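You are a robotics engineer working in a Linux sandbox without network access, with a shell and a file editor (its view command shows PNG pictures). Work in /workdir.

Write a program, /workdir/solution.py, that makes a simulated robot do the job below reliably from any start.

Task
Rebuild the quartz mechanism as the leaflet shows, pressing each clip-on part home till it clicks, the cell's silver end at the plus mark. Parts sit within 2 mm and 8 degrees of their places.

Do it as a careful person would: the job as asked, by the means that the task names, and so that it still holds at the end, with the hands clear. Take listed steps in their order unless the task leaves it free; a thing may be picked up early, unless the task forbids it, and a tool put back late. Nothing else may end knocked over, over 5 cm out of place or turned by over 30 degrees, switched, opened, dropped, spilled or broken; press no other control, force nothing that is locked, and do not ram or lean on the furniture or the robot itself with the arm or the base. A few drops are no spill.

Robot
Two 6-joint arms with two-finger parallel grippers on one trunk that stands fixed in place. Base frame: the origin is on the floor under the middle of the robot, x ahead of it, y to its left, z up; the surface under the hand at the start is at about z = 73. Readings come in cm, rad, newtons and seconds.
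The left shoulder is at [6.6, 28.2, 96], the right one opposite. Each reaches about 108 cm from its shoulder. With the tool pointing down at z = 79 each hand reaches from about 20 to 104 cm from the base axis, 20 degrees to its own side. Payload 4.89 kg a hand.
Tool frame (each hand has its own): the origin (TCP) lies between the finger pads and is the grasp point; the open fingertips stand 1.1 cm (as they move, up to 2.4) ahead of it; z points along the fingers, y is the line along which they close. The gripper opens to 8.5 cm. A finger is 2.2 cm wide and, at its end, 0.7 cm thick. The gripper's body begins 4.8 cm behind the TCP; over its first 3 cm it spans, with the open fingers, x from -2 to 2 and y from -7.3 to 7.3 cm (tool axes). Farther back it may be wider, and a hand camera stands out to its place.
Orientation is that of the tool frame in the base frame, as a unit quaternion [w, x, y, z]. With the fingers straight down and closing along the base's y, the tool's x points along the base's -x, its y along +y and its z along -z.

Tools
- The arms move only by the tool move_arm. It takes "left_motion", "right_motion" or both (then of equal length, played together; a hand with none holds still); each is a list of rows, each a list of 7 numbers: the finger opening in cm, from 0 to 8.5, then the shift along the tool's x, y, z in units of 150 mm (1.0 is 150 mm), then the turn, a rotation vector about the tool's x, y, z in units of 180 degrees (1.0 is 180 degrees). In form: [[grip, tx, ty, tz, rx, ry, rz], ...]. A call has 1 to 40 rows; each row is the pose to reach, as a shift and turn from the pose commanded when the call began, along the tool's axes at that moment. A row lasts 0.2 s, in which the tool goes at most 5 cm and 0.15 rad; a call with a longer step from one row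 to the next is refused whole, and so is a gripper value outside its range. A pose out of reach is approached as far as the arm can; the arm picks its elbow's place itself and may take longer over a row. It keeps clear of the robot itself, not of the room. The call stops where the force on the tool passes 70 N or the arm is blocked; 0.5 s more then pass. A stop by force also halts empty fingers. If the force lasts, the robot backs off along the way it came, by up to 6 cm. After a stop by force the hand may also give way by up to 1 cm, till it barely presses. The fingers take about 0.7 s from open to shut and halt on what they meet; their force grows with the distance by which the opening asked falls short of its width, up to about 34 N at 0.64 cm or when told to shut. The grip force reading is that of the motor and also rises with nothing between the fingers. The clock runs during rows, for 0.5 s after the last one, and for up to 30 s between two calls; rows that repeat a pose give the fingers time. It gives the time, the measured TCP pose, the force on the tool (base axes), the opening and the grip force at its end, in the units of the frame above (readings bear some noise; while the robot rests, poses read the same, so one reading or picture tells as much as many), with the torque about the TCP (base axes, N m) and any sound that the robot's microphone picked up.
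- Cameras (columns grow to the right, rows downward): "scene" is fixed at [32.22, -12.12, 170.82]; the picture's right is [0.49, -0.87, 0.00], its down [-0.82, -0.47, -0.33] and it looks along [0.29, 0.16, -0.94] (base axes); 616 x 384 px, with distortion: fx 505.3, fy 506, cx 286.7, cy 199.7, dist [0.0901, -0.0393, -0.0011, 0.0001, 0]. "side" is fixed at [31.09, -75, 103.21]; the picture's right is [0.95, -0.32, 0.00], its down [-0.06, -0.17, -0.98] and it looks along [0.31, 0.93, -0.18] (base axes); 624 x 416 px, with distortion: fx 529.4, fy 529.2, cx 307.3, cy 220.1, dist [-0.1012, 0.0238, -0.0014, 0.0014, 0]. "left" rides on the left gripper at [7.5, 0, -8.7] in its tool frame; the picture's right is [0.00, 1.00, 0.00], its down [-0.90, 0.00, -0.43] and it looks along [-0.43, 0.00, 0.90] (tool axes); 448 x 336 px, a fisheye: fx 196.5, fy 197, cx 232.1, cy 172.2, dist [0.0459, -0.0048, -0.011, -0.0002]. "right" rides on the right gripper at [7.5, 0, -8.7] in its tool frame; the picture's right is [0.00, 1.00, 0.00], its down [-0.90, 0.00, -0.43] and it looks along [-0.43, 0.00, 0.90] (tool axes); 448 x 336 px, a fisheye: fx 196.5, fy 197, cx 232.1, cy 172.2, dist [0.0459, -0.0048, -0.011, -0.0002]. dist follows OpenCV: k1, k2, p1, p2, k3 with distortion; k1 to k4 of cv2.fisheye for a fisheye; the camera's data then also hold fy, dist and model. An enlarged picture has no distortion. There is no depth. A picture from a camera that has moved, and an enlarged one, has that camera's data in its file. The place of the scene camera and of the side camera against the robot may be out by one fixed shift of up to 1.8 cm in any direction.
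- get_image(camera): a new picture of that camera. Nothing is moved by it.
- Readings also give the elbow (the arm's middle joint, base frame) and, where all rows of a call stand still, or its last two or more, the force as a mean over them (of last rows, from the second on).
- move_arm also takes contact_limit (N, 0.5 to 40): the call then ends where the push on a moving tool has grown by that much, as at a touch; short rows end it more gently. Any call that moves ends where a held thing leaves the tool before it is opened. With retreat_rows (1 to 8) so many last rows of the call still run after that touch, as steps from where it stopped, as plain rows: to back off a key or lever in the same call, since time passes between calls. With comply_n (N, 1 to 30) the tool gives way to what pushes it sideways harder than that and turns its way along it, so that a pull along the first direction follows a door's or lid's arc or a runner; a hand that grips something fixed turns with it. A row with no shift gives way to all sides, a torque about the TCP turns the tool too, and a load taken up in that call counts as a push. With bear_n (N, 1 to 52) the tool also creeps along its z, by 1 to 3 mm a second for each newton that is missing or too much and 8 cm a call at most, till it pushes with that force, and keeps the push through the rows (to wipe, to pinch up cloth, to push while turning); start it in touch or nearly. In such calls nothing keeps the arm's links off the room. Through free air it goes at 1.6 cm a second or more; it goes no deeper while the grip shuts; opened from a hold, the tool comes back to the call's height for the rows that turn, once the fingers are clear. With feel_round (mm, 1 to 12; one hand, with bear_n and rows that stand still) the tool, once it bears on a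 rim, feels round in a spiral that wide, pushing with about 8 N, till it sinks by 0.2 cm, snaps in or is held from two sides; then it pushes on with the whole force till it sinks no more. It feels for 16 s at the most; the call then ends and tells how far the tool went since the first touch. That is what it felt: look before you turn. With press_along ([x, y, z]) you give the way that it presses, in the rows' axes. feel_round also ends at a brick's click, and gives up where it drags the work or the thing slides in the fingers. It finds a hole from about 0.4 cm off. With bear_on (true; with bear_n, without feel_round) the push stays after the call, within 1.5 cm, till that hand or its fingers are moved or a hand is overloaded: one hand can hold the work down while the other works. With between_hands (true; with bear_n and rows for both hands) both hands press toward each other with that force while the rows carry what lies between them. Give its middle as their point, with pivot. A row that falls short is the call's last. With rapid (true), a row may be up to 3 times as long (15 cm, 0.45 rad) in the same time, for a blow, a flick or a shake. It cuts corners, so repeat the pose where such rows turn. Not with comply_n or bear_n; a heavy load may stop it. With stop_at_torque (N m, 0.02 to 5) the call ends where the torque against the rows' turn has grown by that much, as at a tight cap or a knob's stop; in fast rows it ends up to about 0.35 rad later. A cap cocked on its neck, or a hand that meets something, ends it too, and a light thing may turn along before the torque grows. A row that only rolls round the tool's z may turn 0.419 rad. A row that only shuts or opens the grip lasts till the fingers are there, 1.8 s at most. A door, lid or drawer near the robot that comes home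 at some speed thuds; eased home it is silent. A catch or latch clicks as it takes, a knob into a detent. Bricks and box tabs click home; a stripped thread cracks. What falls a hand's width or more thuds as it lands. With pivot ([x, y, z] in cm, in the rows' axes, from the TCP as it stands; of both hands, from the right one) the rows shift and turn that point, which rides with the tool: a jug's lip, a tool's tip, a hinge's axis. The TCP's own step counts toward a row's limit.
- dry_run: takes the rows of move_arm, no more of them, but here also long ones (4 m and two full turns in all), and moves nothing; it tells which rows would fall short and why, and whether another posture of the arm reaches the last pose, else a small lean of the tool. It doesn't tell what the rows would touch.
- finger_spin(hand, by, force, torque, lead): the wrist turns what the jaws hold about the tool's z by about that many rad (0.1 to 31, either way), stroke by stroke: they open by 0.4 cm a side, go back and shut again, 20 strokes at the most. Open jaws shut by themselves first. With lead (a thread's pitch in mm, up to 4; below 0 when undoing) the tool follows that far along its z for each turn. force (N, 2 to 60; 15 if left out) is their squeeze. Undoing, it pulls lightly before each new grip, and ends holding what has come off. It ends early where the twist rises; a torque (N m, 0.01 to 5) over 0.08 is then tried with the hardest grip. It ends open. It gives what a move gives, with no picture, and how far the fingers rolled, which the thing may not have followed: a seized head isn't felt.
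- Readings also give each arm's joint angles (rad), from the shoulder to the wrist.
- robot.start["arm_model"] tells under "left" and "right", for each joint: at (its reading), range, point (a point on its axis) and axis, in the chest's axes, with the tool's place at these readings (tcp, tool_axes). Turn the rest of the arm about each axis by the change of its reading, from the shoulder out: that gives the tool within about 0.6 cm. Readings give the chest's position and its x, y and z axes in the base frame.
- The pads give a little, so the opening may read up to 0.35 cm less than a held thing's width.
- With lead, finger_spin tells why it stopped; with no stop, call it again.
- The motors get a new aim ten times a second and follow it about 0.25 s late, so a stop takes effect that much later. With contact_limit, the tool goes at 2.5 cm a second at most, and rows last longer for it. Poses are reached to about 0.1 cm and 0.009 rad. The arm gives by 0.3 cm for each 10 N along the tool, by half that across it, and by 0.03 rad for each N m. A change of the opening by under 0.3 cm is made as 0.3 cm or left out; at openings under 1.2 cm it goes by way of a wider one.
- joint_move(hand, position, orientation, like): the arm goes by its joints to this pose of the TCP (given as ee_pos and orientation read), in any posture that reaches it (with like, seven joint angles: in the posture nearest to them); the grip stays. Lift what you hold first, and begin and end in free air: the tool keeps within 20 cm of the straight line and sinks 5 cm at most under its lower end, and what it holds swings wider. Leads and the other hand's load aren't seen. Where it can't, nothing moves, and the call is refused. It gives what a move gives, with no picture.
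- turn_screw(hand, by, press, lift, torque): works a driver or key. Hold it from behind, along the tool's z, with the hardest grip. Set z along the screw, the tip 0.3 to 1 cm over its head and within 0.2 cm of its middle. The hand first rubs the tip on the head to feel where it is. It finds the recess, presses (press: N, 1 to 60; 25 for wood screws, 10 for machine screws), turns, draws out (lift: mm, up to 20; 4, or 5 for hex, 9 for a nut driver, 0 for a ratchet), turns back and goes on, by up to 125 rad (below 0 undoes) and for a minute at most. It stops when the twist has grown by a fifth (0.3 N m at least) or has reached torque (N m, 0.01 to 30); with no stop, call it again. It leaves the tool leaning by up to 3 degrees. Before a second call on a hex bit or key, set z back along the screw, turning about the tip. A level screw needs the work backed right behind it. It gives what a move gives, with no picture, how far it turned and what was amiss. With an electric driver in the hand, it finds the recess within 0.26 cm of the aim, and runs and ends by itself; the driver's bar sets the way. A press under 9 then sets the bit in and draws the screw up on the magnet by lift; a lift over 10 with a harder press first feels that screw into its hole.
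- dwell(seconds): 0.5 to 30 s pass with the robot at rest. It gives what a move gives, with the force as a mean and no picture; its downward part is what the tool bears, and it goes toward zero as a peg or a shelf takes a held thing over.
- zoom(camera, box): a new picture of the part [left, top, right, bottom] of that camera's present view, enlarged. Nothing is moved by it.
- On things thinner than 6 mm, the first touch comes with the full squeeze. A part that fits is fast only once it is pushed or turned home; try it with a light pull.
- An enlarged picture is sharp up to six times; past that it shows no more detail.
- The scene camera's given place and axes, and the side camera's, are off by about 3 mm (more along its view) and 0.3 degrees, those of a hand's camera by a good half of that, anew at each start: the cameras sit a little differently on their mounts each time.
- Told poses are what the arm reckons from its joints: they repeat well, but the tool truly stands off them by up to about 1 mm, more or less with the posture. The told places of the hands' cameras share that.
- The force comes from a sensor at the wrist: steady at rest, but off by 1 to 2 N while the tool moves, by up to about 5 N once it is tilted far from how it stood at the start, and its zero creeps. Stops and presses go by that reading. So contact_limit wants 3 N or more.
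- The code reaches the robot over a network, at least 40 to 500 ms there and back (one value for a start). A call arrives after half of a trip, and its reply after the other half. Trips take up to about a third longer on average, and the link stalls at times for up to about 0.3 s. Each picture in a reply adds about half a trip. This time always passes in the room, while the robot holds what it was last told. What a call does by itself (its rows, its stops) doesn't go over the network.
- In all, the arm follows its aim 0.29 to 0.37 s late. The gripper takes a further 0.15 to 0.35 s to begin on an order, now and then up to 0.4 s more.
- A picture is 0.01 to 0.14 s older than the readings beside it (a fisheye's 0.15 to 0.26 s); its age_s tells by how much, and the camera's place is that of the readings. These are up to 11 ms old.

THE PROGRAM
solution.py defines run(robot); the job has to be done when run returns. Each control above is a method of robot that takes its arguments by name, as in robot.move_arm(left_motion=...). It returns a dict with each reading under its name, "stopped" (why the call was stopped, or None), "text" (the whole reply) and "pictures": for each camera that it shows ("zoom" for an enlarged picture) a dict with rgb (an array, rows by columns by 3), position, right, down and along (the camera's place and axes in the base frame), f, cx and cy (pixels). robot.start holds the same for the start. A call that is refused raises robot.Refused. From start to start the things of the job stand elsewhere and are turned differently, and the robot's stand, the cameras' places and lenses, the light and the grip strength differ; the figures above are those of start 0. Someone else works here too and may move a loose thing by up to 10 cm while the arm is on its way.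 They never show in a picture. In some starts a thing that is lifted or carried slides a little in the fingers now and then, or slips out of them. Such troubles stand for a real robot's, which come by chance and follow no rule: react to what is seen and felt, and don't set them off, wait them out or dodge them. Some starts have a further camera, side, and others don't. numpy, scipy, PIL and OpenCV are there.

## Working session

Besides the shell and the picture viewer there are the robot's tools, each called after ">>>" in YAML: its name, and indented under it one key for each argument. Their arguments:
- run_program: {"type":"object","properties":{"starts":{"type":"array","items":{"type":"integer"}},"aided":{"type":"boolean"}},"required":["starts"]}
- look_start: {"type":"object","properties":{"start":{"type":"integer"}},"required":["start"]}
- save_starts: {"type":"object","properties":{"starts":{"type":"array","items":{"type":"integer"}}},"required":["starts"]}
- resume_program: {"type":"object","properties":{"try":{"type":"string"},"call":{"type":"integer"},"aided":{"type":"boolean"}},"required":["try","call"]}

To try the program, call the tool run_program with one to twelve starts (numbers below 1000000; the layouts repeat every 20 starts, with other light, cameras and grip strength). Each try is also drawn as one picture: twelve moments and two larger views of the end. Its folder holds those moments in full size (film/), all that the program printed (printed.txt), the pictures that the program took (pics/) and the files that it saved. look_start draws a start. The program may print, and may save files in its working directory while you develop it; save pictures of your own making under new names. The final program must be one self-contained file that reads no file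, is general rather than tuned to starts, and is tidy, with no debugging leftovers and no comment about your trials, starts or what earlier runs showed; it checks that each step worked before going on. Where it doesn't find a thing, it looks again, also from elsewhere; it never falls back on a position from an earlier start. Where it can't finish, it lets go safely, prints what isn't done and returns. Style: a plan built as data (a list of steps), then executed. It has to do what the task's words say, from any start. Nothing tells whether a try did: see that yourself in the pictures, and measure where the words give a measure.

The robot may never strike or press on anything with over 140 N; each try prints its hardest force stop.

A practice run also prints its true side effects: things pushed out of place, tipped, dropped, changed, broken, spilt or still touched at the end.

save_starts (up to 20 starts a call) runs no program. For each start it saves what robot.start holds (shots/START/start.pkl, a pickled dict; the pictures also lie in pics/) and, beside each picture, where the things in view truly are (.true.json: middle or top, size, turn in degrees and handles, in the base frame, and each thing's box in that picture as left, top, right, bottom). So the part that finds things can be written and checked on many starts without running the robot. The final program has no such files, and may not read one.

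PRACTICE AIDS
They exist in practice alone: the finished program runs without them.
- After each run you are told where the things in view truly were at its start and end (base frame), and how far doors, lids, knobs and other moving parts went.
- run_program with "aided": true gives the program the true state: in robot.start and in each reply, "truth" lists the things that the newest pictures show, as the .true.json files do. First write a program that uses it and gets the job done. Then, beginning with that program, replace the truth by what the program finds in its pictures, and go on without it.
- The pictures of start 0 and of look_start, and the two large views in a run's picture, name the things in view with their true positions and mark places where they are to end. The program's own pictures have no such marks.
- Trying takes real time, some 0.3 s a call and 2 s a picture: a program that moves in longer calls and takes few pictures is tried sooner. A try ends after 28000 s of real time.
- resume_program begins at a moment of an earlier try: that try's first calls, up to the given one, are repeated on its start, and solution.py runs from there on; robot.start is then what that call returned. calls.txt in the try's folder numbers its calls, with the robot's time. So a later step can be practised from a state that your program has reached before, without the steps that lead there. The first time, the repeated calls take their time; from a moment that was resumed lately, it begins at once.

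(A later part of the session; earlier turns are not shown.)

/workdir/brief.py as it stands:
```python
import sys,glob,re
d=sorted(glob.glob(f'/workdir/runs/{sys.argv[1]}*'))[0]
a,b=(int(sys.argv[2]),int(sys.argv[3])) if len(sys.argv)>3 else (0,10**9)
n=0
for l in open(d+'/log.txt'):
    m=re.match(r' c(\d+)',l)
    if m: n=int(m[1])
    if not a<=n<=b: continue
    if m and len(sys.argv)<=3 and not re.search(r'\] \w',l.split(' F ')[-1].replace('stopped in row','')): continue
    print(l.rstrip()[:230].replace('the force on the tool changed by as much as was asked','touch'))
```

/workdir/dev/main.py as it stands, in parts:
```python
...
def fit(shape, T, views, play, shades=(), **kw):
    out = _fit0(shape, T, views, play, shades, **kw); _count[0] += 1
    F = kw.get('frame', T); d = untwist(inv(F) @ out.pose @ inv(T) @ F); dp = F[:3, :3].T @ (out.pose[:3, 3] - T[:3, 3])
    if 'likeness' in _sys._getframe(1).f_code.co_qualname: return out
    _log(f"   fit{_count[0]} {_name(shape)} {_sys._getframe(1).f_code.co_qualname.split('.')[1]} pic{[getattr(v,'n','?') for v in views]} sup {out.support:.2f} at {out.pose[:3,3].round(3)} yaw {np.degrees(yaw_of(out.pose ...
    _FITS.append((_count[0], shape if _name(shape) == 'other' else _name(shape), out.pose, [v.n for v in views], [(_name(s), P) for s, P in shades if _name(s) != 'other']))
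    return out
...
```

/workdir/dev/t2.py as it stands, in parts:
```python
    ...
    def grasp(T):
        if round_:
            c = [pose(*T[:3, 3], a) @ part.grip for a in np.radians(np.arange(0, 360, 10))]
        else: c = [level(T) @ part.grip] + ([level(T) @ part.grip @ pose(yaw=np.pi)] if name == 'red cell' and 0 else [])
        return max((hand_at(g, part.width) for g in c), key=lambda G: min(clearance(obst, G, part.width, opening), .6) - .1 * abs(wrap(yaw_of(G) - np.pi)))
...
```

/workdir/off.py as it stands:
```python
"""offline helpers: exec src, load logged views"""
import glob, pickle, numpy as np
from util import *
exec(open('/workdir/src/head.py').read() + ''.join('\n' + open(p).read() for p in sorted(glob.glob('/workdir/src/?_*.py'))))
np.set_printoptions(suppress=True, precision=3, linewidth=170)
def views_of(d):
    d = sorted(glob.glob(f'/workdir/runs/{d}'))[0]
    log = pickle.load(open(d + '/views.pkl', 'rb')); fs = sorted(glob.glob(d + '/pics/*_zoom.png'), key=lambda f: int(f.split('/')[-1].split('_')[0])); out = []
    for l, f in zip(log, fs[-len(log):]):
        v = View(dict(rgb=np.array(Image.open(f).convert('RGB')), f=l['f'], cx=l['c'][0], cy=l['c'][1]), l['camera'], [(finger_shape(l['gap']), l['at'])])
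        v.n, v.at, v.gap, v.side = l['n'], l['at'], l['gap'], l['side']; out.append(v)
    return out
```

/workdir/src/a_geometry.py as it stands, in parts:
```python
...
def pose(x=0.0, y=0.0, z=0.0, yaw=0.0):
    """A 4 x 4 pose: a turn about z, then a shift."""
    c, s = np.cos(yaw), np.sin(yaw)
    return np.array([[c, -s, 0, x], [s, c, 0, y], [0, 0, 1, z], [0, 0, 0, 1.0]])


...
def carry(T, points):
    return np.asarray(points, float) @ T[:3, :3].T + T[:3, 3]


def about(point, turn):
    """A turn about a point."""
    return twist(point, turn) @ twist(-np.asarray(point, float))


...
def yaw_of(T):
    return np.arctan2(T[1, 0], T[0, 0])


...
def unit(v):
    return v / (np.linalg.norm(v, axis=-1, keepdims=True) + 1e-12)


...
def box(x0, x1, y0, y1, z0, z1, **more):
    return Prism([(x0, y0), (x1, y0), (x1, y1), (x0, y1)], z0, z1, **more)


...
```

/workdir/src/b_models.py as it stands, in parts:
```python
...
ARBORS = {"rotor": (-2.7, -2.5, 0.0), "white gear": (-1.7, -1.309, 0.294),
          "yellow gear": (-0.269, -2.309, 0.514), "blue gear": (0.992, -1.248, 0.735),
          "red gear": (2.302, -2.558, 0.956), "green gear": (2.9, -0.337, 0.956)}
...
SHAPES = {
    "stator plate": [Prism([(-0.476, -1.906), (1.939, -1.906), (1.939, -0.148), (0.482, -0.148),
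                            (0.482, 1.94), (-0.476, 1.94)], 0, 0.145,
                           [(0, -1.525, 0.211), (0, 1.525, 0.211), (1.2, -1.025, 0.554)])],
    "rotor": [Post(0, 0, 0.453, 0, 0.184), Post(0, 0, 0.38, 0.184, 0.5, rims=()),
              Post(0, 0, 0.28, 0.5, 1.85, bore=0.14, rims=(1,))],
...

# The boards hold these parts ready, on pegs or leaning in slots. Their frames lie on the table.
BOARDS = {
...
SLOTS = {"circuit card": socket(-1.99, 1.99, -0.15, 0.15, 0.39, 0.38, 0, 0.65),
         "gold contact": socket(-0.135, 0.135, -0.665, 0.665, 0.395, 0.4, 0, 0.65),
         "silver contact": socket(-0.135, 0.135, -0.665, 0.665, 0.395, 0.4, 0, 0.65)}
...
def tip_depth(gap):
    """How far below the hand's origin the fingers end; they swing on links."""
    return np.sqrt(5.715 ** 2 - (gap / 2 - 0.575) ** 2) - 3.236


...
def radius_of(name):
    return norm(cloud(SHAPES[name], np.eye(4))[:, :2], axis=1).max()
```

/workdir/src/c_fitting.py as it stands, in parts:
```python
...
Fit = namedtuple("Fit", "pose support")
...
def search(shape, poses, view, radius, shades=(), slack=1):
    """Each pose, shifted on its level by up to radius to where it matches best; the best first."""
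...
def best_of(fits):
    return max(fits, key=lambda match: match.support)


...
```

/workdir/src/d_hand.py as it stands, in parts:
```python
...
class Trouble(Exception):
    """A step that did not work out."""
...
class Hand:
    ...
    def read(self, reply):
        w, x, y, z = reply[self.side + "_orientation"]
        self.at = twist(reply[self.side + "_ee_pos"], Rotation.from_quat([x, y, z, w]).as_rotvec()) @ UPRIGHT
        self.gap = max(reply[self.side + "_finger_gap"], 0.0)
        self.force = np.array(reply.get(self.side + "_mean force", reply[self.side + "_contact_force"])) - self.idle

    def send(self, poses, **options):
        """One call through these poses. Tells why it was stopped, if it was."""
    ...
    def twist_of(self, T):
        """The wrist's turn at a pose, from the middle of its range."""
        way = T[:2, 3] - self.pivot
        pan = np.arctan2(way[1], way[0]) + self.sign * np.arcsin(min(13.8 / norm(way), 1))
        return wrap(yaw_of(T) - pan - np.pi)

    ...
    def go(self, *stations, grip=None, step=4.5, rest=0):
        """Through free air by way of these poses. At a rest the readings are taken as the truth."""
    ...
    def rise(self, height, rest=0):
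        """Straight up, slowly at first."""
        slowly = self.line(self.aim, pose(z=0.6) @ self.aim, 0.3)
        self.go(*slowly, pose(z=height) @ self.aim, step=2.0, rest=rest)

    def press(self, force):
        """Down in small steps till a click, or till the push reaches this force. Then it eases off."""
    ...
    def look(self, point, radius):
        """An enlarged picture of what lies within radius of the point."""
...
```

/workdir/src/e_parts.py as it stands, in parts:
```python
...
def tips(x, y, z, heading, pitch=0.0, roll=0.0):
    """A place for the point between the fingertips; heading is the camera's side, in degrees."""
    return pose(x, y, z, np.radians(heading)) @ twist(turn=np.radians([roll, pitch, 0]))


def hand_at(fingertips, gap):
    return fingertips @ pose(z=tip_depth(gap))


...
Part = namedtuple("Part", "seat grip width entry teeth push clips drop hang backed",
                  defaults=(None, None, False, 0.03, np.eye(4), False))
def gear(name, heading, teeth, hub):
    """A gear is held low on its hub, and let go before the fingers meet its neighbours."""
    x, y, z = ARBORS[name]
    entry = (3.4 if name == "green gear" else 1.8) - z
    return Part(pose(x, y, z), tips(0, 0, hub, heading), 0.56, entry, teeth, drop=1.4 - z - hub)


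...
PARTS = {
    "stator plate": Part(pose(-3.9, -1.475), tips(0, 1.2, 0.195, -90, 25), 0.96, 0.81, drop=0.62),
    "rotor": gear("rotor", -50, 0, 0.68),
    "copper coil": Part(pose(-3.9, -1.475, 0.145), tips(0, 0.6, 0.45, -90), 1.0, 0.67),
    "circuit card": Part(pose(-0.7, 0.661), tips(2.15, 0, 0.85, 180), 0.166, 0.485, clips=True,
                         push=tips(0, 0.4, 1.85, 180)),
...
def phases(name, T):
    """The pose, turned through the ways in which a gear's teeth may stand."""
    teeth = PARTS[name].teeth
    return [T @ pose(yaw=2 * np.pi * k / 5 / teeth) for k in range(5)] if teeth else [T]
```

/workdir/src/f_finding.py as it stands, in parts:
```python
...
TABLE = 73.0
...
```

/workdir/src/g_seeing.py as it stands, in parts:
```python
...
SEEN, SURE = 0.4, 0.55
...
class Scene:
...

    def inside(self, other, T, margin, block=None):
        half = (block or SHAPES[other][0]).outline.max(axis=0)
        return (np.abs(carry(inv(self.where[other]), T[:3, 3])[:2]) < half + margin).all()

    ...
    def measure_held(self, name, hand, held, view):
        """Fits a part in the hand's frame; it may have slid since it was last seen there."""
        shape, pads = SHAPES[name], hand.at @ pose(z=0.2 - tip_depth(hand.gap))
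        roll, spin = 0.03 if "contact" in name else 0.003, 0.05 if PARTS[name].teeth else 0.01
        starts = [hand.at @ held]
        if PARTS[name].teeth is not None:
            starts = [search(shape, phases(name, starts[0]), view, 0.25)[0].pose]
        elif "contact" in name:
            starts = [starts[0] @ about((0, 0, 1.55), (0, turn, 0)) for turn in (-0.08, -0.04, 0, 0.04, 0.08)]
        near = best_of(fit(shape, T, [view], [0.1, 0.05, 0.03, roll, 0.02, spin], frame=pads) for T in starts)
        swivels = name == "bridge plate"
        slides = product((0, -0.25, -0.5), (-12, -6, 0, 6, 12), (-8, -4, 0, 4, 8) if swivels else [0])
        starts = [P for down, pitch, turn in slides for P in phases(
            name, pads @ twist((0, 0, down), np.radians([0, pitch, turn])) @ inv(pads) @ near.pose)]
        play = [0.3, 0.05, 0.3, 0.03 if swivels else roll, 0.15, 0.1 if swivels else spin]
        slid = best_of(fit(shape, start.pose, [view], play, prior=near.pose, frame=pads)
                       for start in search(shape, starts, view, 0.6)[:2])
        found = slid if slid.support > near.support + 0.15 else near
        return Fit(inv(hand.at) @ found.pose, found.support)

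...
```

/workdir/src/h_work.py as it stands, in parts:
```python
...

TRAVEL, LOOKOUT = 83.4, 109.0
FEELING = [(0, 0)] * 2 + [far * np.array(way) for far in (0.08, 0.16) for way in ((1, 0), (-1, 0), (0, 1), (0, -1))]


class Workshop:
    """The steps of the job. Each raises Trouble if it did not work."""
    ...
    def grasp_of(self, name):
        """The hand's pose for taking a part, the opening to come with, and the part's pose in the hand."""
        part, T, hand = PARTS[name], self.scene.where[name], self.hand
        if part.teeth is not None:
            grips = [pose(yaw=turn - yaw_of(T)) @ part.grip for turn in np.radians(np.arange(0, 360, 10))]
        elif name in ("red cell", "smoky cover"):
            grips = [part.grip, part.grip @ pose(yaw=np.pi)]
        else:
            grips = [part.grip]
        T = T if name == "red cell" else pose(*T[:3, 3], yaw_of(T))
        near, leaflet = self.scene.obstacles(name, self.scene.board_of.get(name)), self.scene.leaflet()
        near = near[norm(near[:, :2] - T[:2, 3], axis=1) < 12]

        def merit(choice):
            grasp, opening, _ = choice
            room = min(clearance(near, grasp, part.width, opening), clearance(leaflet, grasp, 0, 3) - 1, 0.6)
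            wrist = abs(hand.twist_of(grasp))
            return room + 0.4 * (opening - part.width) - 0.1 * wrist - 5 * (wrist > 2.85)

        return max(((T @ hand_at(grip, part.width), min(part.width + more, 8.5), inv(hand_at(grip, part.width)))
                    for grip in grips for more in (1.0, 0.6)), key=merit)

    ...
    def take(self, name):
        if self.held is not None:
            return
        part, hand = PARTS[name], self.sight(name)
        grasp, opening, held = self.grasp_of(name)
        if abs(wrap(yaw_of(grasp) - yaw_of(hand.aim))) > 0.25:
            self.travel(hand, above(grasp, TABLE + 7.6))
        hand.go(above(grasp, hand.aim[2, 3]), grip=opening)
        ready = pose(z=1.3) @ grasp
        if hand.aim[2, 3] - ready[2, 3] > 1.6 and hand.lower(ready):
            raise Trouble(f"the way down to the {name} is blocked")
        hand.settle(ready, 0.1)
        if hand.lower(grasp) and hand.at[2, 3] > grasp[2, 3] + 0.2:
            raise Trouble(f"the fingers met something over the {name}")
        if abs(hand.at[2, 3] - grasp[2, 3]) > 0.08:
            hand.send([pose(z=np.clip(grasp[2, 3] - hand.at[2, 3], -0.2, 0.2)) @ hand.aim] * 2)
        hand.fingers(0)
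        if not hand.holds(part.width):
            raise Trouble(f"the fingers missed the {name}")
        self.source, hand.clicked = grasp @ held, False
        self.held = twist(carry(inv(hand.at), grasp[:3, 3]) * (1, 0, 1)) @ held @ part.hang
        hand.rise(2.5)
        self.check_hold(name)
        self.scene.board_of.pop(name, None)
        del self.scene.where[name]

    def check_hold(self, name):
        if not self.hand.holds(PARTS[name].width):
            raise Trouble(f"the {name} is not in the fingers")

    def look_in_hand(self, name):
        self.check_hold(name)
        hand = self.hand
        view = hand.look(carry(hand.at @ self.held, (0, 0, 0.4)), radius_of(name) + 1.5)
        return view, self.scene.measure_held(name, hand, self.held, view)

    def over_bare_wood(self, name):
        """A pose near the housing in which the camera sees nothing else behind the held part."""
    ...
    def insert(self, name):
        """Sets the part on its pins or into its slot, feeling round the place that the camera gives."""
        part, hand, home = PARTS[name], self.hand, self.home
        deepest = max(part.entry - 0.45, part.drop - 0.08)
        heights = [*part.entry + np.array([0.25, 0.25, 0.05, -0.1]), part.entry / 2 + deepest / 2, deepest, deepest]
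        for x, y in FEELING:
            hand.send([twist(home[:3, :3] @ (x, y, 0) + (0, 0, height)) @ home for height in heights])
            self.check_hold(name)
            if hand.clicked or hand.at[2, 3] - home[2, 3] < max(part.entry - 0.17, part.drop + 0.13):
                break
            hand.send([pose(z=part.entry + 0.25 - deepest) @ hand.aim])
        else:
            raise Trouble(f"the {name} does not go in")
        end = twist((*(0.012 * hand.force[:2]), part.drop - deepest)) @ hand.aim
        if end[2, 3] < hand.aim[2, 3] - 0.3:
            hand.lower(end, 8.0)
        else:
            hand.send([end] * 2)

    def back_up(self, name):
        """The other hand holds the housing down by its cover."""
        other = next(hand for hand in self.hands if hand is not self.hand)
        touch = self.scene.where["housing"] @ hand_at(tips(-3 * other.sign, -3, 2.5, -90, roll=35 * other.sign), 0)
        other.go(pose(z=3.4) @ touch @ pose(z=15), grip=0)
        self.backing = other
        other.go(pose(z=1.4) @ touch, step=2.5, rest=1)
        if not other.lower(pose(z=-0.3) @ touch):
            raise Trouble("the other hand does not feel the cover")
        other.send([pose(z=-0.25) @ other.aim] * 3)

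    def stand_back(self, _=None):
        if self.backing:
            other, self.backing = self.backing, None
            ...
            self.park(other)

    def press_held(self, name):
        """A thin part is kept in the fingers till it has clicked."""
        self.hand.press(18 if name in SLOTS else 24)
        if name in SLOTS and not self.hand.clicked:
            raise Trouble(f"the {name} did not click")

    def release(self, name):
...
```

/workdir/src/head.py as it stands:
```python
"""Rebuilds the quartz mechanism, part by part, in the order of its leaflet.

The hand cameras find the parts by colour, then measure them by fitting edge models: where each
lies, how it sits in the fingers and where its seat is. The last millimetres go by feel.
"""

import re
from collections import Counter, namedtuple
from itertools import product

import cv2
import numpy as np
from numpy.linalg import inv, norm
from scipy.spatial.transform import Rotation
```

```bash
cd /workdir && cp -r src src_032 && python3 - <<'E'
import re
def sub(f,a,b):
    s=open('src/'+f).read(); assert s.count(a)==1,(f,a,s.count(a)); open('src/'+f,'w').write(s.replace(a,b))
sub('b_models.py','''# The boards hold these parts''','''CONTACT_FOOT = [box(-0.064, 0.064, -0.6, 0.6, 0.18, 1.36)]

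# The boards hold these parts''')
sub('g_seeing.py','''        shape, pads = SHAPES[name], hand.at @ pose(z=0.2 - tip_depth(hand.gap))
        roll, spin = 0.03 if "contact" in name else 0.003, 0.05 if PARTS[name].teeth else 0.01
        starts = [hand.at @ held]
        if PARTS[name].teeth is not None:
            starts = [search(shape, phases(name, starts[0]), view, 0.25)[0].pose]
        elif "contact" in name:
            starts = [starts[0] @ about((0, 0, 1.55), (0, turn, 0)) for turn in (-0.08, -0.04, 0, 0.04, 0.08)]
        near = best_of(fit(shape, T, [view], [0.1, 0.05, 0.03, roll, 0.02, spin], frame=pads) for T in starts)
''','''        shape, pads = SHAPES[name], hand.at @ pose(z=0.2 - tip_depth(hand.gap))
        starts, roll, spin, enough = [hand.at @ held], 0.003, 0.05 if PARTS[name].teeth else 0.01, 0.85
        if PARTS[name].teeth is not None:
            starts = [search(shape, phases(name, starts[0]), view, 0.25)[0].pose]
        elif "contact" in name:
            starts = [starts[0] @ about((0, 0, 1.55), (0, turn, 0)) for turn in (-0.08, -0.04, 0, 0.04, 0.08)]
            shape, roll, enough = CONTACT_FOOT, 0.03, SEEN
        near = best_of(fit(shape, T, [view], [0.1, 0.05, 0.03, roll, 0.02, spin], frame=pads) for T in starts)
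        if near.support > enough:
            return Fit(inv(hand.at) @ near.pose, near.support)
''')
sub('e_parts.py','''    """A gear is held low on its hub, and let go before the fingers meet its neighbours."""
    x, y, z = ARBORS[name]
    entry = (3.4 if name == "green gear" else 1.8) - z
    return Part(pose(x, y, z), tips(0, 0, hub, heading), 0.56, entry, teeth, drop=1.4 - z - hub)
''','''    x, y, z = ARBORS[name]
    return Part(pose(x, y, z), tips(0, 0, hub, heading), 0.56, (3.4 if name == "green gear" else 1.8) - z, teeth)
''')
sub('h_work.py','''            grips = [pose(yaw=turn - yaw_of(T)) @ part.grip for turn in np.radians(np.arange(0, 360, 10))]
''','''            spare = max(SHAPES[name][-1].z1 - 0.6 - part.grip[2, 3], 0)
            grips = [pose(z=higher, yaw=turn - yaw_of(T)) @ part.grip
                     for higher in (0, spare) for turn in np.radians(np.arange(0, 360, 10))]
''')
sub('h_work.py','''            wrist = abs(hand.twist_of(grasp))
            return room + 0.4 * (opening - part.width) - 0.1 * wrist - 5 * (wrist > 2.85)
''','''            wrist = abs(hand.twist_of(grasp))
            return min(room, 4 * room - 0.6) + 0.4 * opening - grasp[2, 3] - 0.1 * wrist - 5 * (wrist > 2.85)
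''')
sub('h_work.py','''        hand.rise(2.5)
        self.check_hold(name)
        self.scene.board_of.pop(name, None)
''','''        if self.scene.touches_cover(name):
            self.draw_off_cover(name)
        hand.rise(2.5)
        self.check_hold(name)
        self.stand_back()
        self.scene.board_of.pop(name, None)
''')
sub('h_work.py','''    def check_hold(self, name):''','''    def draw_off_cover(self, name):
        """A part may be caught on the loose cover; the other hand keeps that on the bench."""
        cover, at = self.scene.where["smoky cover"], self.scene.where[name][:2, 3]
        corners = carry(pose(*cover[:2, 3], TABLE, yaw_of(cover)), list(product((-3.8, 3.8), (-1.6, 1.6), [2.1])))
        self.hold_down(max(corners, key=lambda corner: norm(corner[:2] - at) - self.hand.sign * corner[1]))
        self.hand.go(pose(*2.2 * unit(at - cover[:2, 3])) @ self.hand.aim, step=0.3)

    def check_hold(self, name):''')
sub('h_work.py','''    def back_up(self, name):
        """The other hand holds the housing down by its cover."""
        other = next(hand for hand in self.hands if hand is not self.hand)
        touch = self.scene.where["housing"] @ hand_at(tips(-3 * other.sign, -3, 2.5, -90, roll=35 * other.sign), 0)
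''','''    def back_up(self, name):
        """The housing is held down by its cover."""
        self.hold_down(carry(self.scene.where["housing"], (3 * self.hand.sign, -3, 2.5)))

    def hold_down(self, point):
        """The other hand, leaning to its own side, presses on the cover at this point."""
        other = next(hand for hand in self.hands if hand is not self.hand)
        touch = hand_at(tips(*point, 180, roll=35 * other.sign), 0)
''')
sub('h_work.py','''        deepest = max(part.entry - 0.45, part.drop - 0.08)
''','''        drop = part.drop
        if name in ARBORS:
            drop = max(drop, self.scene.where["housing"][2, 3] + OVER_GEARS + tip_depth(hand.gap) - home[2, 3])
        deepest = max(part.entry - 0.45, drop - 0.08)
''')
sub('h_work.py','max(part.entry - 0.17, part.drop + 0.13)','max(part.entry - 0.17, drop + 0.13)')
sub('h_work.py','part.drop - deepest)) @ hand.aim','drop - deepest)) @ hand.aim')
sub('h_work.py','''TRAVEL, LOOKOUT = 83.4, 109.0
''','''TRAVEL, LOOKOUT = 83.4, 109.0
OVER_GEARS = 1.4  # the fingertips keep so far over the housing's floor when they set a gear in
''')
sub('h_work.py','''        self.hand.press(18 if name in SLOTS else 24)
        if name in SLOTS and not self.hand.clicked:
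            raise Trouble(f"the {name} did not click")
''','''        hand = self.hand
        hand.press(22 if name in SLOTS else 24)
        if name in SLOTS and not hand.clicked and hand.at[2, 3] > self.home[2, 3] + 0.22:
            raise Trouble(f"the {name} did not go home")
''')
sub('g_seeing.py','''    def inside(self, other, T, margin, block=None):''','''    def touches_cover(self, name):
        loose = not {name, "smoky cover"} & {*self.placed, *self.board_of} and name != "smoky cover"
        return loose and "smoky cover" in self.where and self.inside("smoky cover", self.where[name], radius_of(name))

    def inside(self, other, T, margin, block=None):''')
E
python3 build.py main; cat build.py; ls dev; cat dev/t9.py 2>/dev/null | head -50
```

```text
1581 lines
"""build.py [dev files...]: solution.py from src (+ dev wrappers)"""
import sys, glob
parts=['src/head.py']+sorted(glob.glob('src/?_*.py'))+['dev/%s.py'%a for a in sys.argv[1:]]
text=open(parts[0]).read()+''.join('\n\n'+open(p).read() for p in parts[1:])
compile(text,'solution.py','exec'); open('solution.py','w').write(text); print(len(text.splitlines()),'lines')
main.py
t1.py
t2.py
t3.py
t4.py
t5.py
t6.py
t7.py
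t8.py
trace.py
```

>>> run_program:
  starts: [23,28,35]
  aided: true

```text
start 23: the program ran to its end; ended at 733 s after 404 calls; force stops 0; side effects: none; picture: runs/033_start23/film.png
truly, at the start (base frame, cm): stator plate middle [71.8, -19.5, 75.0], turned -101.0 degrees; copper coil middle [67.4, -8.3, 75.5], turned -101.0 degrees; rotor middle [53.1, 20.8, 73.9], turned 33.0 degrees; white gear middle [74.7, 2.7, 73.8], turned -53.0 degrees; yellow gear middle [68.2, 26.7, 73.7], turned 118.0 degrees; blue gear middle [62.4, 28.8, 75.5], turned -90.0 degrees; red gear middle [62.4, 17.8, 75.4], turned -90.0 degrees; green gear middle [56.8, 23.3, 75.4], turned -90.0 degrees; circuit card middle [66.2, -13.4, 74.9], turned -101.0 degrees; bridge plate middle [72.8, -11.8, 75.0], turned -101.0 degrees; gold contact middle [65.4, -19.0, 74.9], turned -101.0 degrees; silver contact middle [64.6, -23.2, 74.9], turned -101.0 degrees; smoky cover middle [47.7, -10.4, 74.1], turned 177.0 degrees; setting wheel middle [44.5, 9.7, 73.6], turned -17.0 degrees; hanger plate middle [70.6, -24.4, 75.0], turned -101.0 degrees; red cell middle [61.9, -27.5, 74.3], turned 91.0 degrees
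truly, at the end (base frame, cm): stator plate middle [62.5, 5.9, 74.6], turned -90.0 degrees; copper coil middle [62.5, 6.7, 75.2], turned -90.0 degrees; rotor middle [61.5, 5.5, 75.4], turned 82.0 degrees; white gear middle [62.7, 4.5, 75.6], turned -109.0 degrees; yellow gear middle [61.7, 3.1, 75.7], turned 158.0 degrees; blue gear middle [62.8, 1.8, 75.8], turned -60.0 degrees; red gear middle [61.5, 0.5, 75.9], turned -48.0 degrees; green gear middle [63.7, -0.1, 75.9], turned -145.0 degrees; circuit card middle [64.5, 3.5, 75.5], turned -90.0 degrees; bridge plate middle [62.0, 2.2, 76.6], turned -90.0 degrees; gold contact middle [67.4, 0.1, 75.4], turned -90.0 degrees; silver contact middle [67.4, 5.5, 75.4], turned -90.0 degrees; smoky cover middle [62.2, 2.8, 76.0], turned -90.0 degrees; setting wheel middle [63.7, -0.1, 77.7], turned -60.0 degrees; hanger plate middle [70.4, 2.8, 74.6], turned -90.0 degrees; red cell middle [67.4, 2.8, 75.8], turned -90.0 degrees
The mechanism is rebuilt.
sim time 732.9 cpu 36

start 28: the program ran to its end; ended at 122 s after 72 calls; force stops 0; side effects: none; picture: runs/033_start28/film.png
truly, at the start (base frame, cm): stator plate middle [67.3, -17.0, 75.0], turned -85.0 degrees; copper coil middle [59.9, -7.5, 75.5], turned -85.0 degrees; rotor middle [54.4, 1.4, 73.9], turned 51.0 degrees; white gear middle [50.9, 33.9, 73.8], turned 176.0 degrees; yellow gear middle [43.5, 4.3, 73.7], turned -105.0 degrees; blue gear middle [68.3, 30.9, 75.5], turned -102.0 degrees; red gear middle [66.0, 20.1, 75.4], turned -102.0 degrees; green gear middle [61.7, 26.7, 75.4], turned -102.0 degrees; circuit card middle [60.2, -12.7, 74.9], turned -85.0 degrees; bridge plate middle [66.1, -9.4, 75.0], turned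 -85.0 degrees; gold contact middle [61.0, -18.3, 74.9], turned -85.0 degrees; silver contact middle [61.4, -22.6, 74.9], turned -85.0 degrees; smoky cover middle [45.3, -21.5, 74.1], turned 66.0 degrees; setting wheel middle [74.7, -3.9, 73.6], turned 23.0 degrees; hanger plate middle [67.4, -22.1, 75.0], turned -85.0 degrees; red cell middle [55.0, -16.9, 74.7], turned 76.0 degrees
truly, at the end (base frame, cm): stator plate middle [63.6, 5.3, 75.5], turned -84.0 degrees; copper coil middle [59.9, -7.5, 75.5], turned -85.0 degrees; rotor middle [54.4, 1.4, 73.9], turned 51.0 degrees; white gear middle [50.9, 33.9, 73.8], turned 176.0 degrees; yellow gear middle [43.5, 4.3, 73.7], turned -105.0 degrees; blue gear middle [68.3, 30.9, 75.5], turned -102.0 degrees; red gear middle [66.0, 20.1, 75.4], turned -102.0 degrees; green gear middle [61.7, 26.7, 75.4], turned -102.0 degrees; circuit card middle [60.2, -12.7, 74.9], turned -85.0 degrees; bridge plate middle [66.1, -9.4, 75.0], turned -85.0 degrees; gold contact middle [61.0, -18.3, 74.9], turned -85.0 degrees; silver contact middle [61.4, -22.6, 74.9], turned -85.0 degrees; smoky cover middle [45.3, -21.5, 74.1], turned 66.0 degrees; setting wheel middle [74.7, -3.9, 73.6], turned 23.0 degrees; hanger plate middle [67.4, -22.1, 75.0], turned -85.0 degrees; red cell middle [54.8, -16.8, 74.7], turned 76.0 degrees
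examine (stator plate): stopped in row 16 (right hand): the held thing left the tool; the commanded pose is now the measured one
take (stator plate): the left arm fell short
take (stator plate): the left arm fell short
take (stator plate): the left arm fell short
take (stator plate): the left arm fell short
Not fitted: stator plate, rotor, copper coil, circuit card, white gear, yellow gear, blue gear, green gear, red gear, bridge plate, silver contact, gold contact, smoky cover, hanger plate, setting wheel, red cell
sim time 122.1 cpu 28

start 35: the program ran to its end; ended at 618 s after 397 calls; force stops 0; side effects: none; picture: runs/033_start35/film.png
truly, at the start (base frame, cm): stator plate middle [60.1, -20.8, 75.0], turned -88.0 degrees; copper coil middle [53.3, -10.9, 75.5], turned -88.0 degrees; rotor middle [41.8, -1.7, 73.9], turned 161.0 degrees; white gear middle [36.3, 4.7, 75.7], turned -86.0 degrees; yellow gear middle [37.2, 28.8, 73.7], turned 81.0 degrees; blue gear middle [58.5, 28.0, 75.5], turned -116.0 degrees; red gear middle [53.7, 18.1, 75.4], turned -116.0 degrees; green gear middle [51.1, 25.5, 75.4], turned -116.0 degrees; circuit card middle [53.3, -16.1, 74.9], turned -88.0 degrees; bridge plate middle [59.4, -13.1, 75.0], turned -88.0 degrees; gold contact middle [53.7, -21.7, 74.9], turned -88.0 degrees; silver contact middle [53.8, -26.0, 74.9], turned -88.0 degrees; smoky cover middle [39.6, 9.1, 74.1], turned 97.0 degrees; setting wheel middle [51.3, -31.9, 73.6], turned 78.0 degrees; hanger plate middle [59.9, -25.9, 75.0], turned -88.0 degrees; red cell middle [49.0, -23.8, 74.7], turned 59.0 degrees
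truly, at the end (base frame, cm): stator plate middle [52.7, 6.0, 74.6], turned -90.0 degrees; copper coil middle [52.6, 6.7, 75.2], turned -90.0 degrees; rotor middle [51.6, 5.5, 75.5], turned 175.0 degrees; white gear middle [51.9, 7.0, 78.7], turned -165.0 degrees; yellow gear middle [37.2, 28.8, 73.7], turned 81.0 degrees; blue gear middle [58.5, 28.0, 75.5], turned -116.0 degrees; red gear middle [53.7, 18.1, 75.4], turned -116.0 degrees; green gear middle [51.1, 25.5, 75.4], turned -116.0 degrees; circuit card middle [54.6, 3.5, 75.6], turned -91.0 degrees; bridge plate middle [59.4, -13.1, 75.0], turned -88.0 degrees; gold contact middle [53.7, -21.7, 74.9], turned -88.0 degrees; silver contact middle [53.8, -26.0, 74.9], turned -88.0 degrees; smoky cover middle [56.8, 4.6, 76.4], turned 18.0 degrees; setting wheel middle [51.3, -31.9, 73.6], turned 78.0 degrees; hanger plate middle [59.9, -25.9, 75.0], turned -88.0 degrees; red cell middle [49.2, -23.9, 74.7], turned 59.0 degrees
line_up (white gear): stopped in row 12 (right hand): the held thing left the tool; the commanded pose is now the measured one
take (white gear): not found: white gear
take (white gear): not found: white gear
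take (white gear): not found: white gear
take (white gear): not found: white gear
Not fitted: white gear, yellow gear, blue gear, green gear, red gear, bridge plate, silver contact, gold contact, smoky cover, hanger plate, setting wheel, red cell
sim time 617.5 cpu 129
```

```bash
cd /workdir && python3 brief.py 033_start35 113 140 | grep -v "fit[0-9]" | cut -c1-180; python3 brief.py 033_start28 28 72 | grep -v "fit[0-9]" | cut -c1-160 | head -40
```

```text
 c114 t202 r n21 g3.00  -> [36.34, 4.67, 80.97] gap 3.04 F [-0.43, 0.3, -0.11]
 c116 t204 r n1 g1.56  -> [36.33, 4.67, 80.98] gap 1.51 F [-0.6, 0.1, 0.0]
 c117 t206 r n3 g1.56  -> [36.33, 4.69, 79.75] gap 1.51 F [-0.1, 0.52, 0.02]
 c118 t207 r n3 g1.56 con4.0 -> [36.36, 4.63, 78.4] gap 1.51 F [-0.5, 0.9, 0.0]
 c119 t209 r n2 g0.00  -> [36.35, 4.64, 78.41] gap 0.55 F [-0.35, 0.3, 0.46]
 c120 t211 l n5 g0.00  -> [40.62, 23.27, 92.84] gap 0.0 F [-1.4, 0.3, 0.0]
 c121 t213 l n8 g0.00  -> [40.64, 14.73, 78.53] gap 0.0 F [-0.7, 0.2, 0.9]
 c122 t215 l n4 g0.00 con4.0 -> [40.64, 14.69, 77.36] gap 0.0 F [-0.6, 0.8, 1.4] stopped in row 4 (left hand): touch
 c123 t216 l n3 g0.00  -> [40.65, 14.73, 77.29] gap 0.0 F [-1.19, 0.39, 5.64]
 c124 t219 r n8 g0.00  -> [35.06, 2.82, 78.39] gap 0.52 F [0.1, 0.3, -0.4]
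 c125 t220 r n3 g0.00  -> [35.07, 2.81, 80.92] gap 0.52 F [-0.2, 0.4, -0.9]
 c126 t222 l n5 g0.00  -> [40.64, 23.27, 90.9] gap 0.0 F [-1.1, -0.2, 0.2]
 c127 t226 l n12 g0.00  -> [42.14, 41.98, 103.05] gap 0.0 F [-0.6, 0.6, -0.8]
== examine white gear c127 t226
   HOME [52.798  4.421 78.222]
 c128 t230 r n15 g0.00  -> [39.78, 1.48, 83.47] gap 0.52 F [-0.7, 0.28, -0.52]
   HELD white gear [-0.135  0.016 -3.553] change [-0.15   0.016 -0.095] tilt [3.4 0. ] sup 0.7 pic 129
   TRUE [39.8, 1.4, 80.8] 4 inhand [-0.06  0.04 -2.67] seen [-0.09  0.02 -2.75]
== line_up white gear c129 t230
   HOME [52.854  4.397 78.319]
 c130 t234 r n12 g0.00  -> [52.84, 4.44, 80.34] gap 0.0 F [-1.26, 2.32, 2.96] heard: pop | stopped in row 12 (right hand): the held thing left the tool
!!!! line_up (white gear): stopped in row 12 (right hand): the held thing left the tool; the commanded pose is now the measured one
== recover white gear c130 t234
 c131 t235 r n2 g0.65  -> [52.85, 4.43, 80.34] gap 0.61 F [-0.35, 0.33, -0.44]
 c132 t237 r n5 g0.65  -> [52.85, 4.42, 83.43] gap 0.61 F [-0.3, 0.3, -0.7]
== take white gear c132 t237
 c133 t240 r n12 g0.65  -> [41.97, -41.9, 103.04] gap 0.61 F [0.1, 0.6, -0.7]
 c134 t244 r n13 g8.50  -> [49.52, -15.94, 109.02] gap 8.47 F [-0.37, 0.54, -0.11]
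 c139 t248 r n10 g8.50  -> [75.0, -15.94, 109.05] gap 8.47 F [-0.04, 0.05, 0.01]
 c29 t49 l n12 g8.50  -> [41.97, 41.89, 103.02] gap 8.48 F [-0.2, -1.0, -0.3]
 c30 t52 r n14 g3.00  -> [67.24, -16.3, 80.61] gap 3.04 F [1.03, 0.09, -0.64]
 c32 t54 r n1 g1.96  -> [67.27, -16.2, 80.6] gap 1.91 F [0.7, 0.1, -0.6]
 c33 t56 r n5 g1.96 con4.0 -> [67.3, -16.2, 78.61] gap 1.91 F [0.8, 0.2, -0.7]
 c34 t57 r n3 g1.96  -> [67.29, -16.2, 78.61] gap 1.91 F [0.82, 0.1, -0.55]
 c35 t59 r n3 g1.96 con4.0 -> [67.28, -16.22, 77.35] gap 1.91 F [0.5, 0.0, -0.6]
 c36 t61 r n2 g0.00  -> [67.28, -16.24, 77.35] gap 0.99 F [0.71, -0.19, -0.55]
 c37 t62 r n3 g0.00  -> [67.27, -16.23, 79.82] gap 0.99 F [0.7, -0.1, -0.8]
== examine stator plate c37 t62
   HOME [62.659 11.638 76.957]
 c38 t66 r n22 g0.00  -> [62.8, 10.4, 83.41] gap 0.0 F [0.7, -0.3, -0.8] stopped in row 16 (right hand): the held thing left the tool
!!!! examine (stator plate): stopped in row 16 (right hand): the held thing left the tool; the commanded pose is now the measured one
== recover stator plate c38 t66
 c39 t68 r n2 g0.65  -> [62.76, 10.42, 83.39] gap 0.59 F [1.09, -0.24, -0.81]
 c40 t69 r n4 g0.65  -> [62.74, 10.4, 84.39] gap 0.59 F [0.9, -0.1, -0.7]
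== take stator plate c40 t69
 c41 t73 r n14 g0.65  -> [42.05, -41.96, 103.03] gap 0.59 F [0.4, 0.0, 0.4]
 c42 t76 r n13 g8.50  -> [49.53, -16.01, 108.97] gap 8.51 F [0.33, 0.15, 0.36]
 c47 t80 r n11 g8.50  -> [75.06, -15.98, 109.06] gap 8.51 F [0.56, -0.03, 0.59]
 c52 t84 r n10 g8.50  -> [42.1, -42.01, 108.93] gap 8.51 F [0.6, -0.1, 0.0]
 c53 t87 l n11 g8.50  -> [49.43, 23.9, 108.99] gap 8.48 F [0.07, -0.29, 0.07]
 c58 t90 l n11 g8.50  -> [75.0, 23.88, 109.0] gap 8.48 F [0.27, -0.49, 0.07]
 c63 t94 l n9 g8.50  -> [42.03, 41.98, 108.94] gap 8.48 F [0.0, -1.0, -0.1]
   find board 0.77 [ 61.5 -15.2  73. ] -86
   find board 0.86 [64.2 26.  73. ] -102
   find red cell 0.76 [ 54.7 -17.   74. ] 80
   LIKELIEST red cell 0.58 [ 54.7 -17.   74. ]
   find yellow gear 0.94 [43.3  4.3 73. ] 0
   LIKELIEST yellow gear 0.43 [43.3  4.3 73. ]
   find white gear 0.96 [50.7 33.8 73. ] 0
   LIKELIEST white gear 0.65 [50.7 33.8 73. ]
   find setting wheel 0.72 [74.5 -3.8 73. ] 0
   LIKELIEST setting wheel 0.53 [74.5 -3.8 73. ]
   find rotor 0.55 [54.3  1.3 73. ] 0
   LIKELIEST rotor 0.41 [54.3  1.3 73. ]
   find smoky cover 0.67 [ 45.3 -21.5  73. ] 66
   LIKELIEST smoky cover 0.63 [ 45.3 -21.5  73. ]
   find stator plate 0.5 [91.5 44.8 73. ] 110
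   LIKELIEST stator plate 0.15 [91.5 44.8 73. ]
 c64 t109 l n22 g3.00  -> [82.62, 44.22, 108.92] gap 2.97 F [-1.1, -1.3, -0.3]
```

```bash
cd /workdir && ls runs/033_start35/film; python3 show.py 033_start35 p115 p129; python3 - <<'E'
from PIL import Image
import glob
fs=sorted(glob.glob('/workdir/runs/033_start35/film/*'))
a=Image.open('/workdir/v/a.png'); b=Image.open(fs[4]); c=Image.open(fs[5])
W=Image.new('RGB',(1400,1100)); W.paste(a,(0,0)); W.paste(b,(0,700)); W.paste(c,(700,700)); W.save('/workdir/v/a.png')
E
```

```text
00_0s.png
01_26s.png
02_68s.png
03_89s.png
04_116s.png
05_151s.png
06_202s.png
07_255s.png
08_321s.png
09_401s.png
10_498s.png
11_618s.png
```

View /workdir/v/a.png

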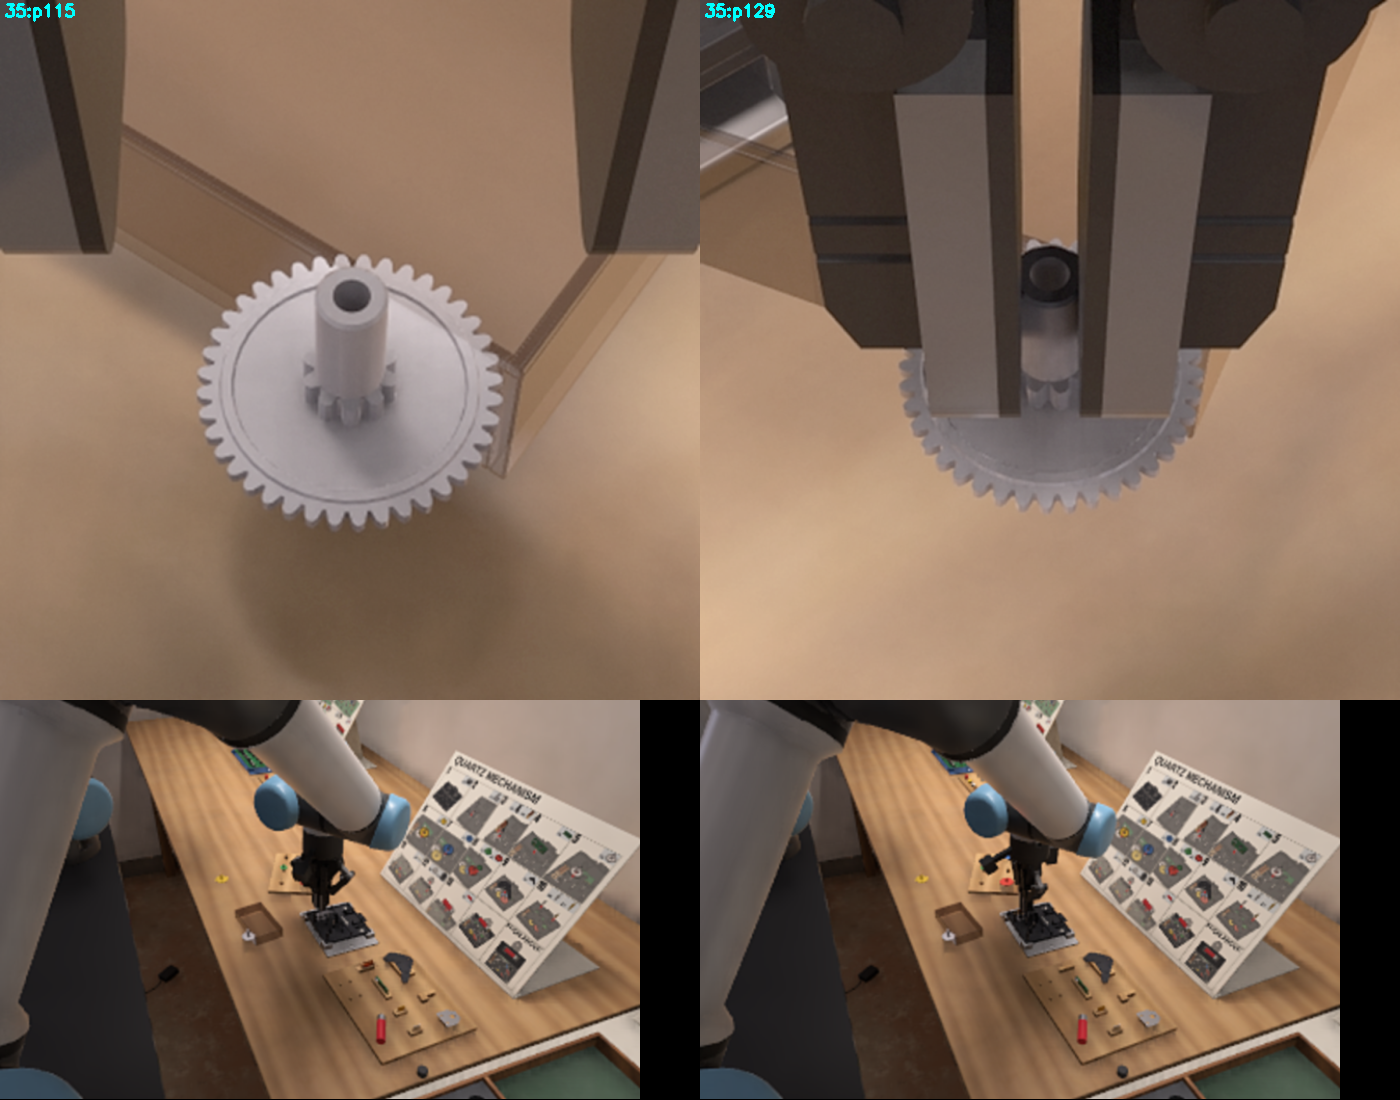

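```bash
cd /workdir && ls runs/033_start35/*.pkl && cat > dev/e1.py <<'E'
RESUME='/workdir/runs/033_start35/ck113.pkl'
def _draw(self, name):
    cover, at = self.scene.where["smoky cover"], self.scene.where[name][:2, 3]
    corners = carry(pose(*cover[:2, 3], TABLE, yaw_of(cover)), list(product((-3.8, 3.8), (-1.6, 1.6), [2.1])))
    self.hold_down(max(corners, key=lambda corner: norm(corner[:2] - at) - self.hand.sign * corner[1]))
    o=self.backing
    for k in range(4): o.send([pose(z=-0.25) @ o.aim] * 3)
    way=np.array([-1.,-0.12])
    for k in range(12):
        self.hand.send([pose(*0.12*way) @ self.hand.aim]*3)
    self.hand.look(self.hand.at[:3,3]-(0,0,3),4)
    raise SystemExit
Workshop.draw_off_cover=_draw
_g0=Workshop.grasp_of
def _g(self,name):
    part,T=PARTS[name],self.scene.where[name]
    grasp=pose(*T[:3,3])@hand_at(tips(0,0,.45,97),part.width)
    return grasp,1.56,inv(grasp)@pose(*T[:3,3])
Workshop.grasp_of=_g
E
sed -i 's/raise SystemExit/raise StopIteration/' dev/e1.py; python3 build.py main e1
```

```text
runs/033_start35/ck113.pkl
runs/033_start35/ck132.pkl
runs/033_start35/ck199.pkl
runs/033_start35/ck265.pkl
runs/033_start35/ck28.pkl
runs/033_start35/ck331.pkl
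runs/033_start35/ck52.pkl
runs/033_start35/ck72.pkl
runs/033_start35/ck91.pkl
runs/033_start35/fits.pkl
runs/033_start35/views.pkl
1602 lines
```

>>> resume_program:
  try: "033_start35"
  call: 113
  aided: true

```text
start 35: the program crashed; ended at 238 s after 27 calls; force stops 0; side effects: q first is still touched; q cover is still touched; picture: runs/034_start35/film.png
truly, at the start (base frame, cm): stator plate middle [60.1, -20.8, 75.0], turned -88.0 degrees; copper coil middle [53.3, -10.9, 75.5], turned -88.0 degrees; rotor middle [41.8, -1.7, 73.9], turned 161.0 degrees; white gear middle [36.3, 4.7, 75.7], turned -86.0 degrees; yellow gear middle [37.2, 28.8, 73.7], turned 81.0 degrees; blue gear middle [58.5, 28.0, 75.5], turned -116.0 degrees; red gear middle [53.7, 18.1, 75.4], turned -116.0 degrees; green gear middle [51.1, 25.5, 75.4], turned -116.0 degrees; circuit card middle [53.3, -16.1, 74.9], turned -88.0 degrees; bridge plate middle [59.4, -13.1, 75.0], turned -88.0 degrees; gold contact middle [53.7, -21.7, 74.9], turned -88.0 degrees; silver contact middle [53.8, -26.0, 74.9], turned -88.0 degrees; smoky cover middle [39.6, 9.1, 74.1], turned 97.0 degrees; setting wheel middle [51.3, -31.9, 73.6], turned 78.0 degrees; hanger plate middle [59.9, -25.9, 75.0], turned -88.0 degrees; red cell middle [49.0, -23.8, 74.7], turned 59.0 degrees
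truly, at the end (base frame, cm): stator plate middle [52.5, 6.0, 74.6], turned -90.0 degrees; copper coil middle [52.5, 6.7, 75.2], turned -90.0 degrees; rotor middle [51.5, 5.5, 75.4], turned 163.0 degrees; white gear middle [34.9, 4.5, 75.8], turned -86.0 degrees; yellow gear middle [37.2, 28.8, 73.7], turned 81.0 degrees; blue gear middle [58.5, 28.0, 75.5], turned -116.0 degrees; red gear middle [53.7, 18.1, 75.4], turned -116.0 degrees; green gear middle [51.1, 25.5, 75.4], turned -116.0 degrees; circuit card middle [54.5, 3.5, 75.5], turned -90.0 degrees; bridge plate middle [59.4, -13.1, 75.0], turned -88.0 degrees; gold contact middle [53.7, -21.7, 74.9], turned -88.0 degrees; silver contact middle [53.8, -26.0, 74.9], turned -88.0 degrees; smoky cover middle [39.1, 9.2, 74.1], turned 95.0 degrees; setting wheel middle [51.3, -31.9, 73.6], turned 78.0 degrees; hanger plate middle [59.9, -25.9, 75.0], turned -88.0 degrees; red cell middle [49.2, -23.9, 74.7], turned 59.0 degrees
sim time 237.5 cpu 1
Traceback (most recent call last):
  File "solution.py", line 1578, in run
    try: _run0(robot)
         ~~~~~^^^^^^^
  File "solution.py", line 1467, in run
    if attempt(action, subject):
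       ~~~~~~~^^^^^^^^^^^^^^^^^
  File "solution.py", line 1458, in attempt
    getattr(shop, action)(subject)
    ~~~~~~~~~~~~~~~~~~~~~^^^^^^^^^
  File "solution.py", line 1562, in g
    return f(self, subject)
  File "solution.py", line 1257, in take
    self.draw_off_cover(name)
    ~~~~~~~~~~~~~~~~~~~^^^^^^
  File "solution.py", line 1595, in _draw
    raise StopIteration
StopIteration
```

```bash
cd /workdir && grep "^ c" runs/034_start35/log.txt | cut -c1-150; ls runs/034_start35/pics | tail -2; cp runs/034_start35/pics/$(ls runs/034_start35/pics | grep png | tail -1) v/a.png
```

```text
 c114 t200 r n10 g3.00  -> [36.31, 4.64, 80.67] gap 3.04 F [-0.21, 0.5, -0.05] 
 c116 t202 r n1 g1.56  -> [36.32, 4.75, 80.59] gap 1.51 F [-0.2, 0.2, 0.1] 
 c117 t203 r n3 g1.56  -> [36.36, 4.77, 79.18] gap 1.51 F [-0.37, 0.36, 0.3] 
 c118 t205 r n3 g1.56 con4.0 -> [36.34, 4.75, 77.89] gap 1.51 F [-0.3, 0.4, -0.1] 
 c119 t206 r n2 g0.00  -> [36.34, 4.75, 77.89] gap 0.55 F [-0.21, 0.38, 0.13] 
 c120 t208 l n5 g0.00  -> [40.67, 23.28, 92.78] gap 0.0 F [-0.4, 0.0, 0.5] 
 c121 t211 l n8 g0.00  -> [40.62, 14.73, 78.5] gap 0.0 F [-1.9, 0.8, 0.5] 
 c122 t213 l n4 g0.00 con4.0 -> [40.72, 14.7, 77.36] gap 0.0 F [-1.3, -0.1, 1.9] stopped in row 4 (left hand): the force on the tool changed by as muc
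 c123 t214 l n3 g0.00  -> [40.71, 14.68, 77.31] gap 0.0 F [-2.13, -0.05, 6.56] 
 c124 t216 l n3 g0.00  -> [40.73, 14.69, 77.23] gap 0.0 F [-3.05, -0.42, 12.4] 
 c125 t217 l n3 g0.00  -> [40.74, 14.7, 77.21] gap 0.0 F [-4.12, -0.72, 19.42] 
 c126 t218 l n3 g0.00  -> [40.76, 14.7, 77.19] gap 0.0 F [-5.08, 1.11, 28.43] 
 c127 t220 l n3 g0.00  -> [40.78, 14.69, 77.18] gap 0.0 F [-5.91, 1.63, 35.27] 
 c128 t221 r n3 g0.00  -> [36.3, 4.76, 77.91] gap 0.55 F [2.7, -0.13, -0.06] 
 c129 t223 r n3 g0.00  -> [36.22, 4.79, 77.9] gap 0.55 F [4.11, 2.91, -0.02] 
 c130 t224 r n3 g0.00  -> [36.13, 4.81, 77.88] gap 0.55 F [4.07, 3.22, 0.02] 
 c131 t226 r n3 g0.00  -> [36.03, 4.82, 77.91] gap 0.55 F [5.51, 5.75, 0.01] 
 c132 t227 r n3 g0.00  -> [35.89, 4.82, 77.93] gap 0.55 F [6.41, 5.38, -0.14] 
 c133 t229 r n3 g0.00  -> [35.78, 4.83, 77.97] gap 0.55 F [5.37, 5.76, -0.25] 
 c134 t230 r n3 g0.00  -> [35.73, 4.82, 77.96] gap 0.55 F [5.63, 5.42, -0.19] 
 c135 t232 r n3 g0.00  -> [35.58, 4.81, 77.96] gap 0.55 F [6.86, 6.58, -0.07] 
 c136 t233 r n3 g0.00  -> [35.47, 4.84, 78.03] gap 0.55 F [7.23, 7.41, -0.15] 
 c137 t234 r n3 g0.00  -> [35.38, 4.83, 78.02] gap 0.55 F [7.11, 6.83, 0.01] 
 c138 t236 r n3 g0.00  -> [34.98, 4.54, 77.95] gap 0.55 F [4.72, 5.44, -0.1] 
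 c139 t238 r n3 g0.00  -> [34.84, 4.54, 77.96] gap 0.55 F [-0.12, 0.31, -0.17] 
168_zoom.json
168_zoom.png
```

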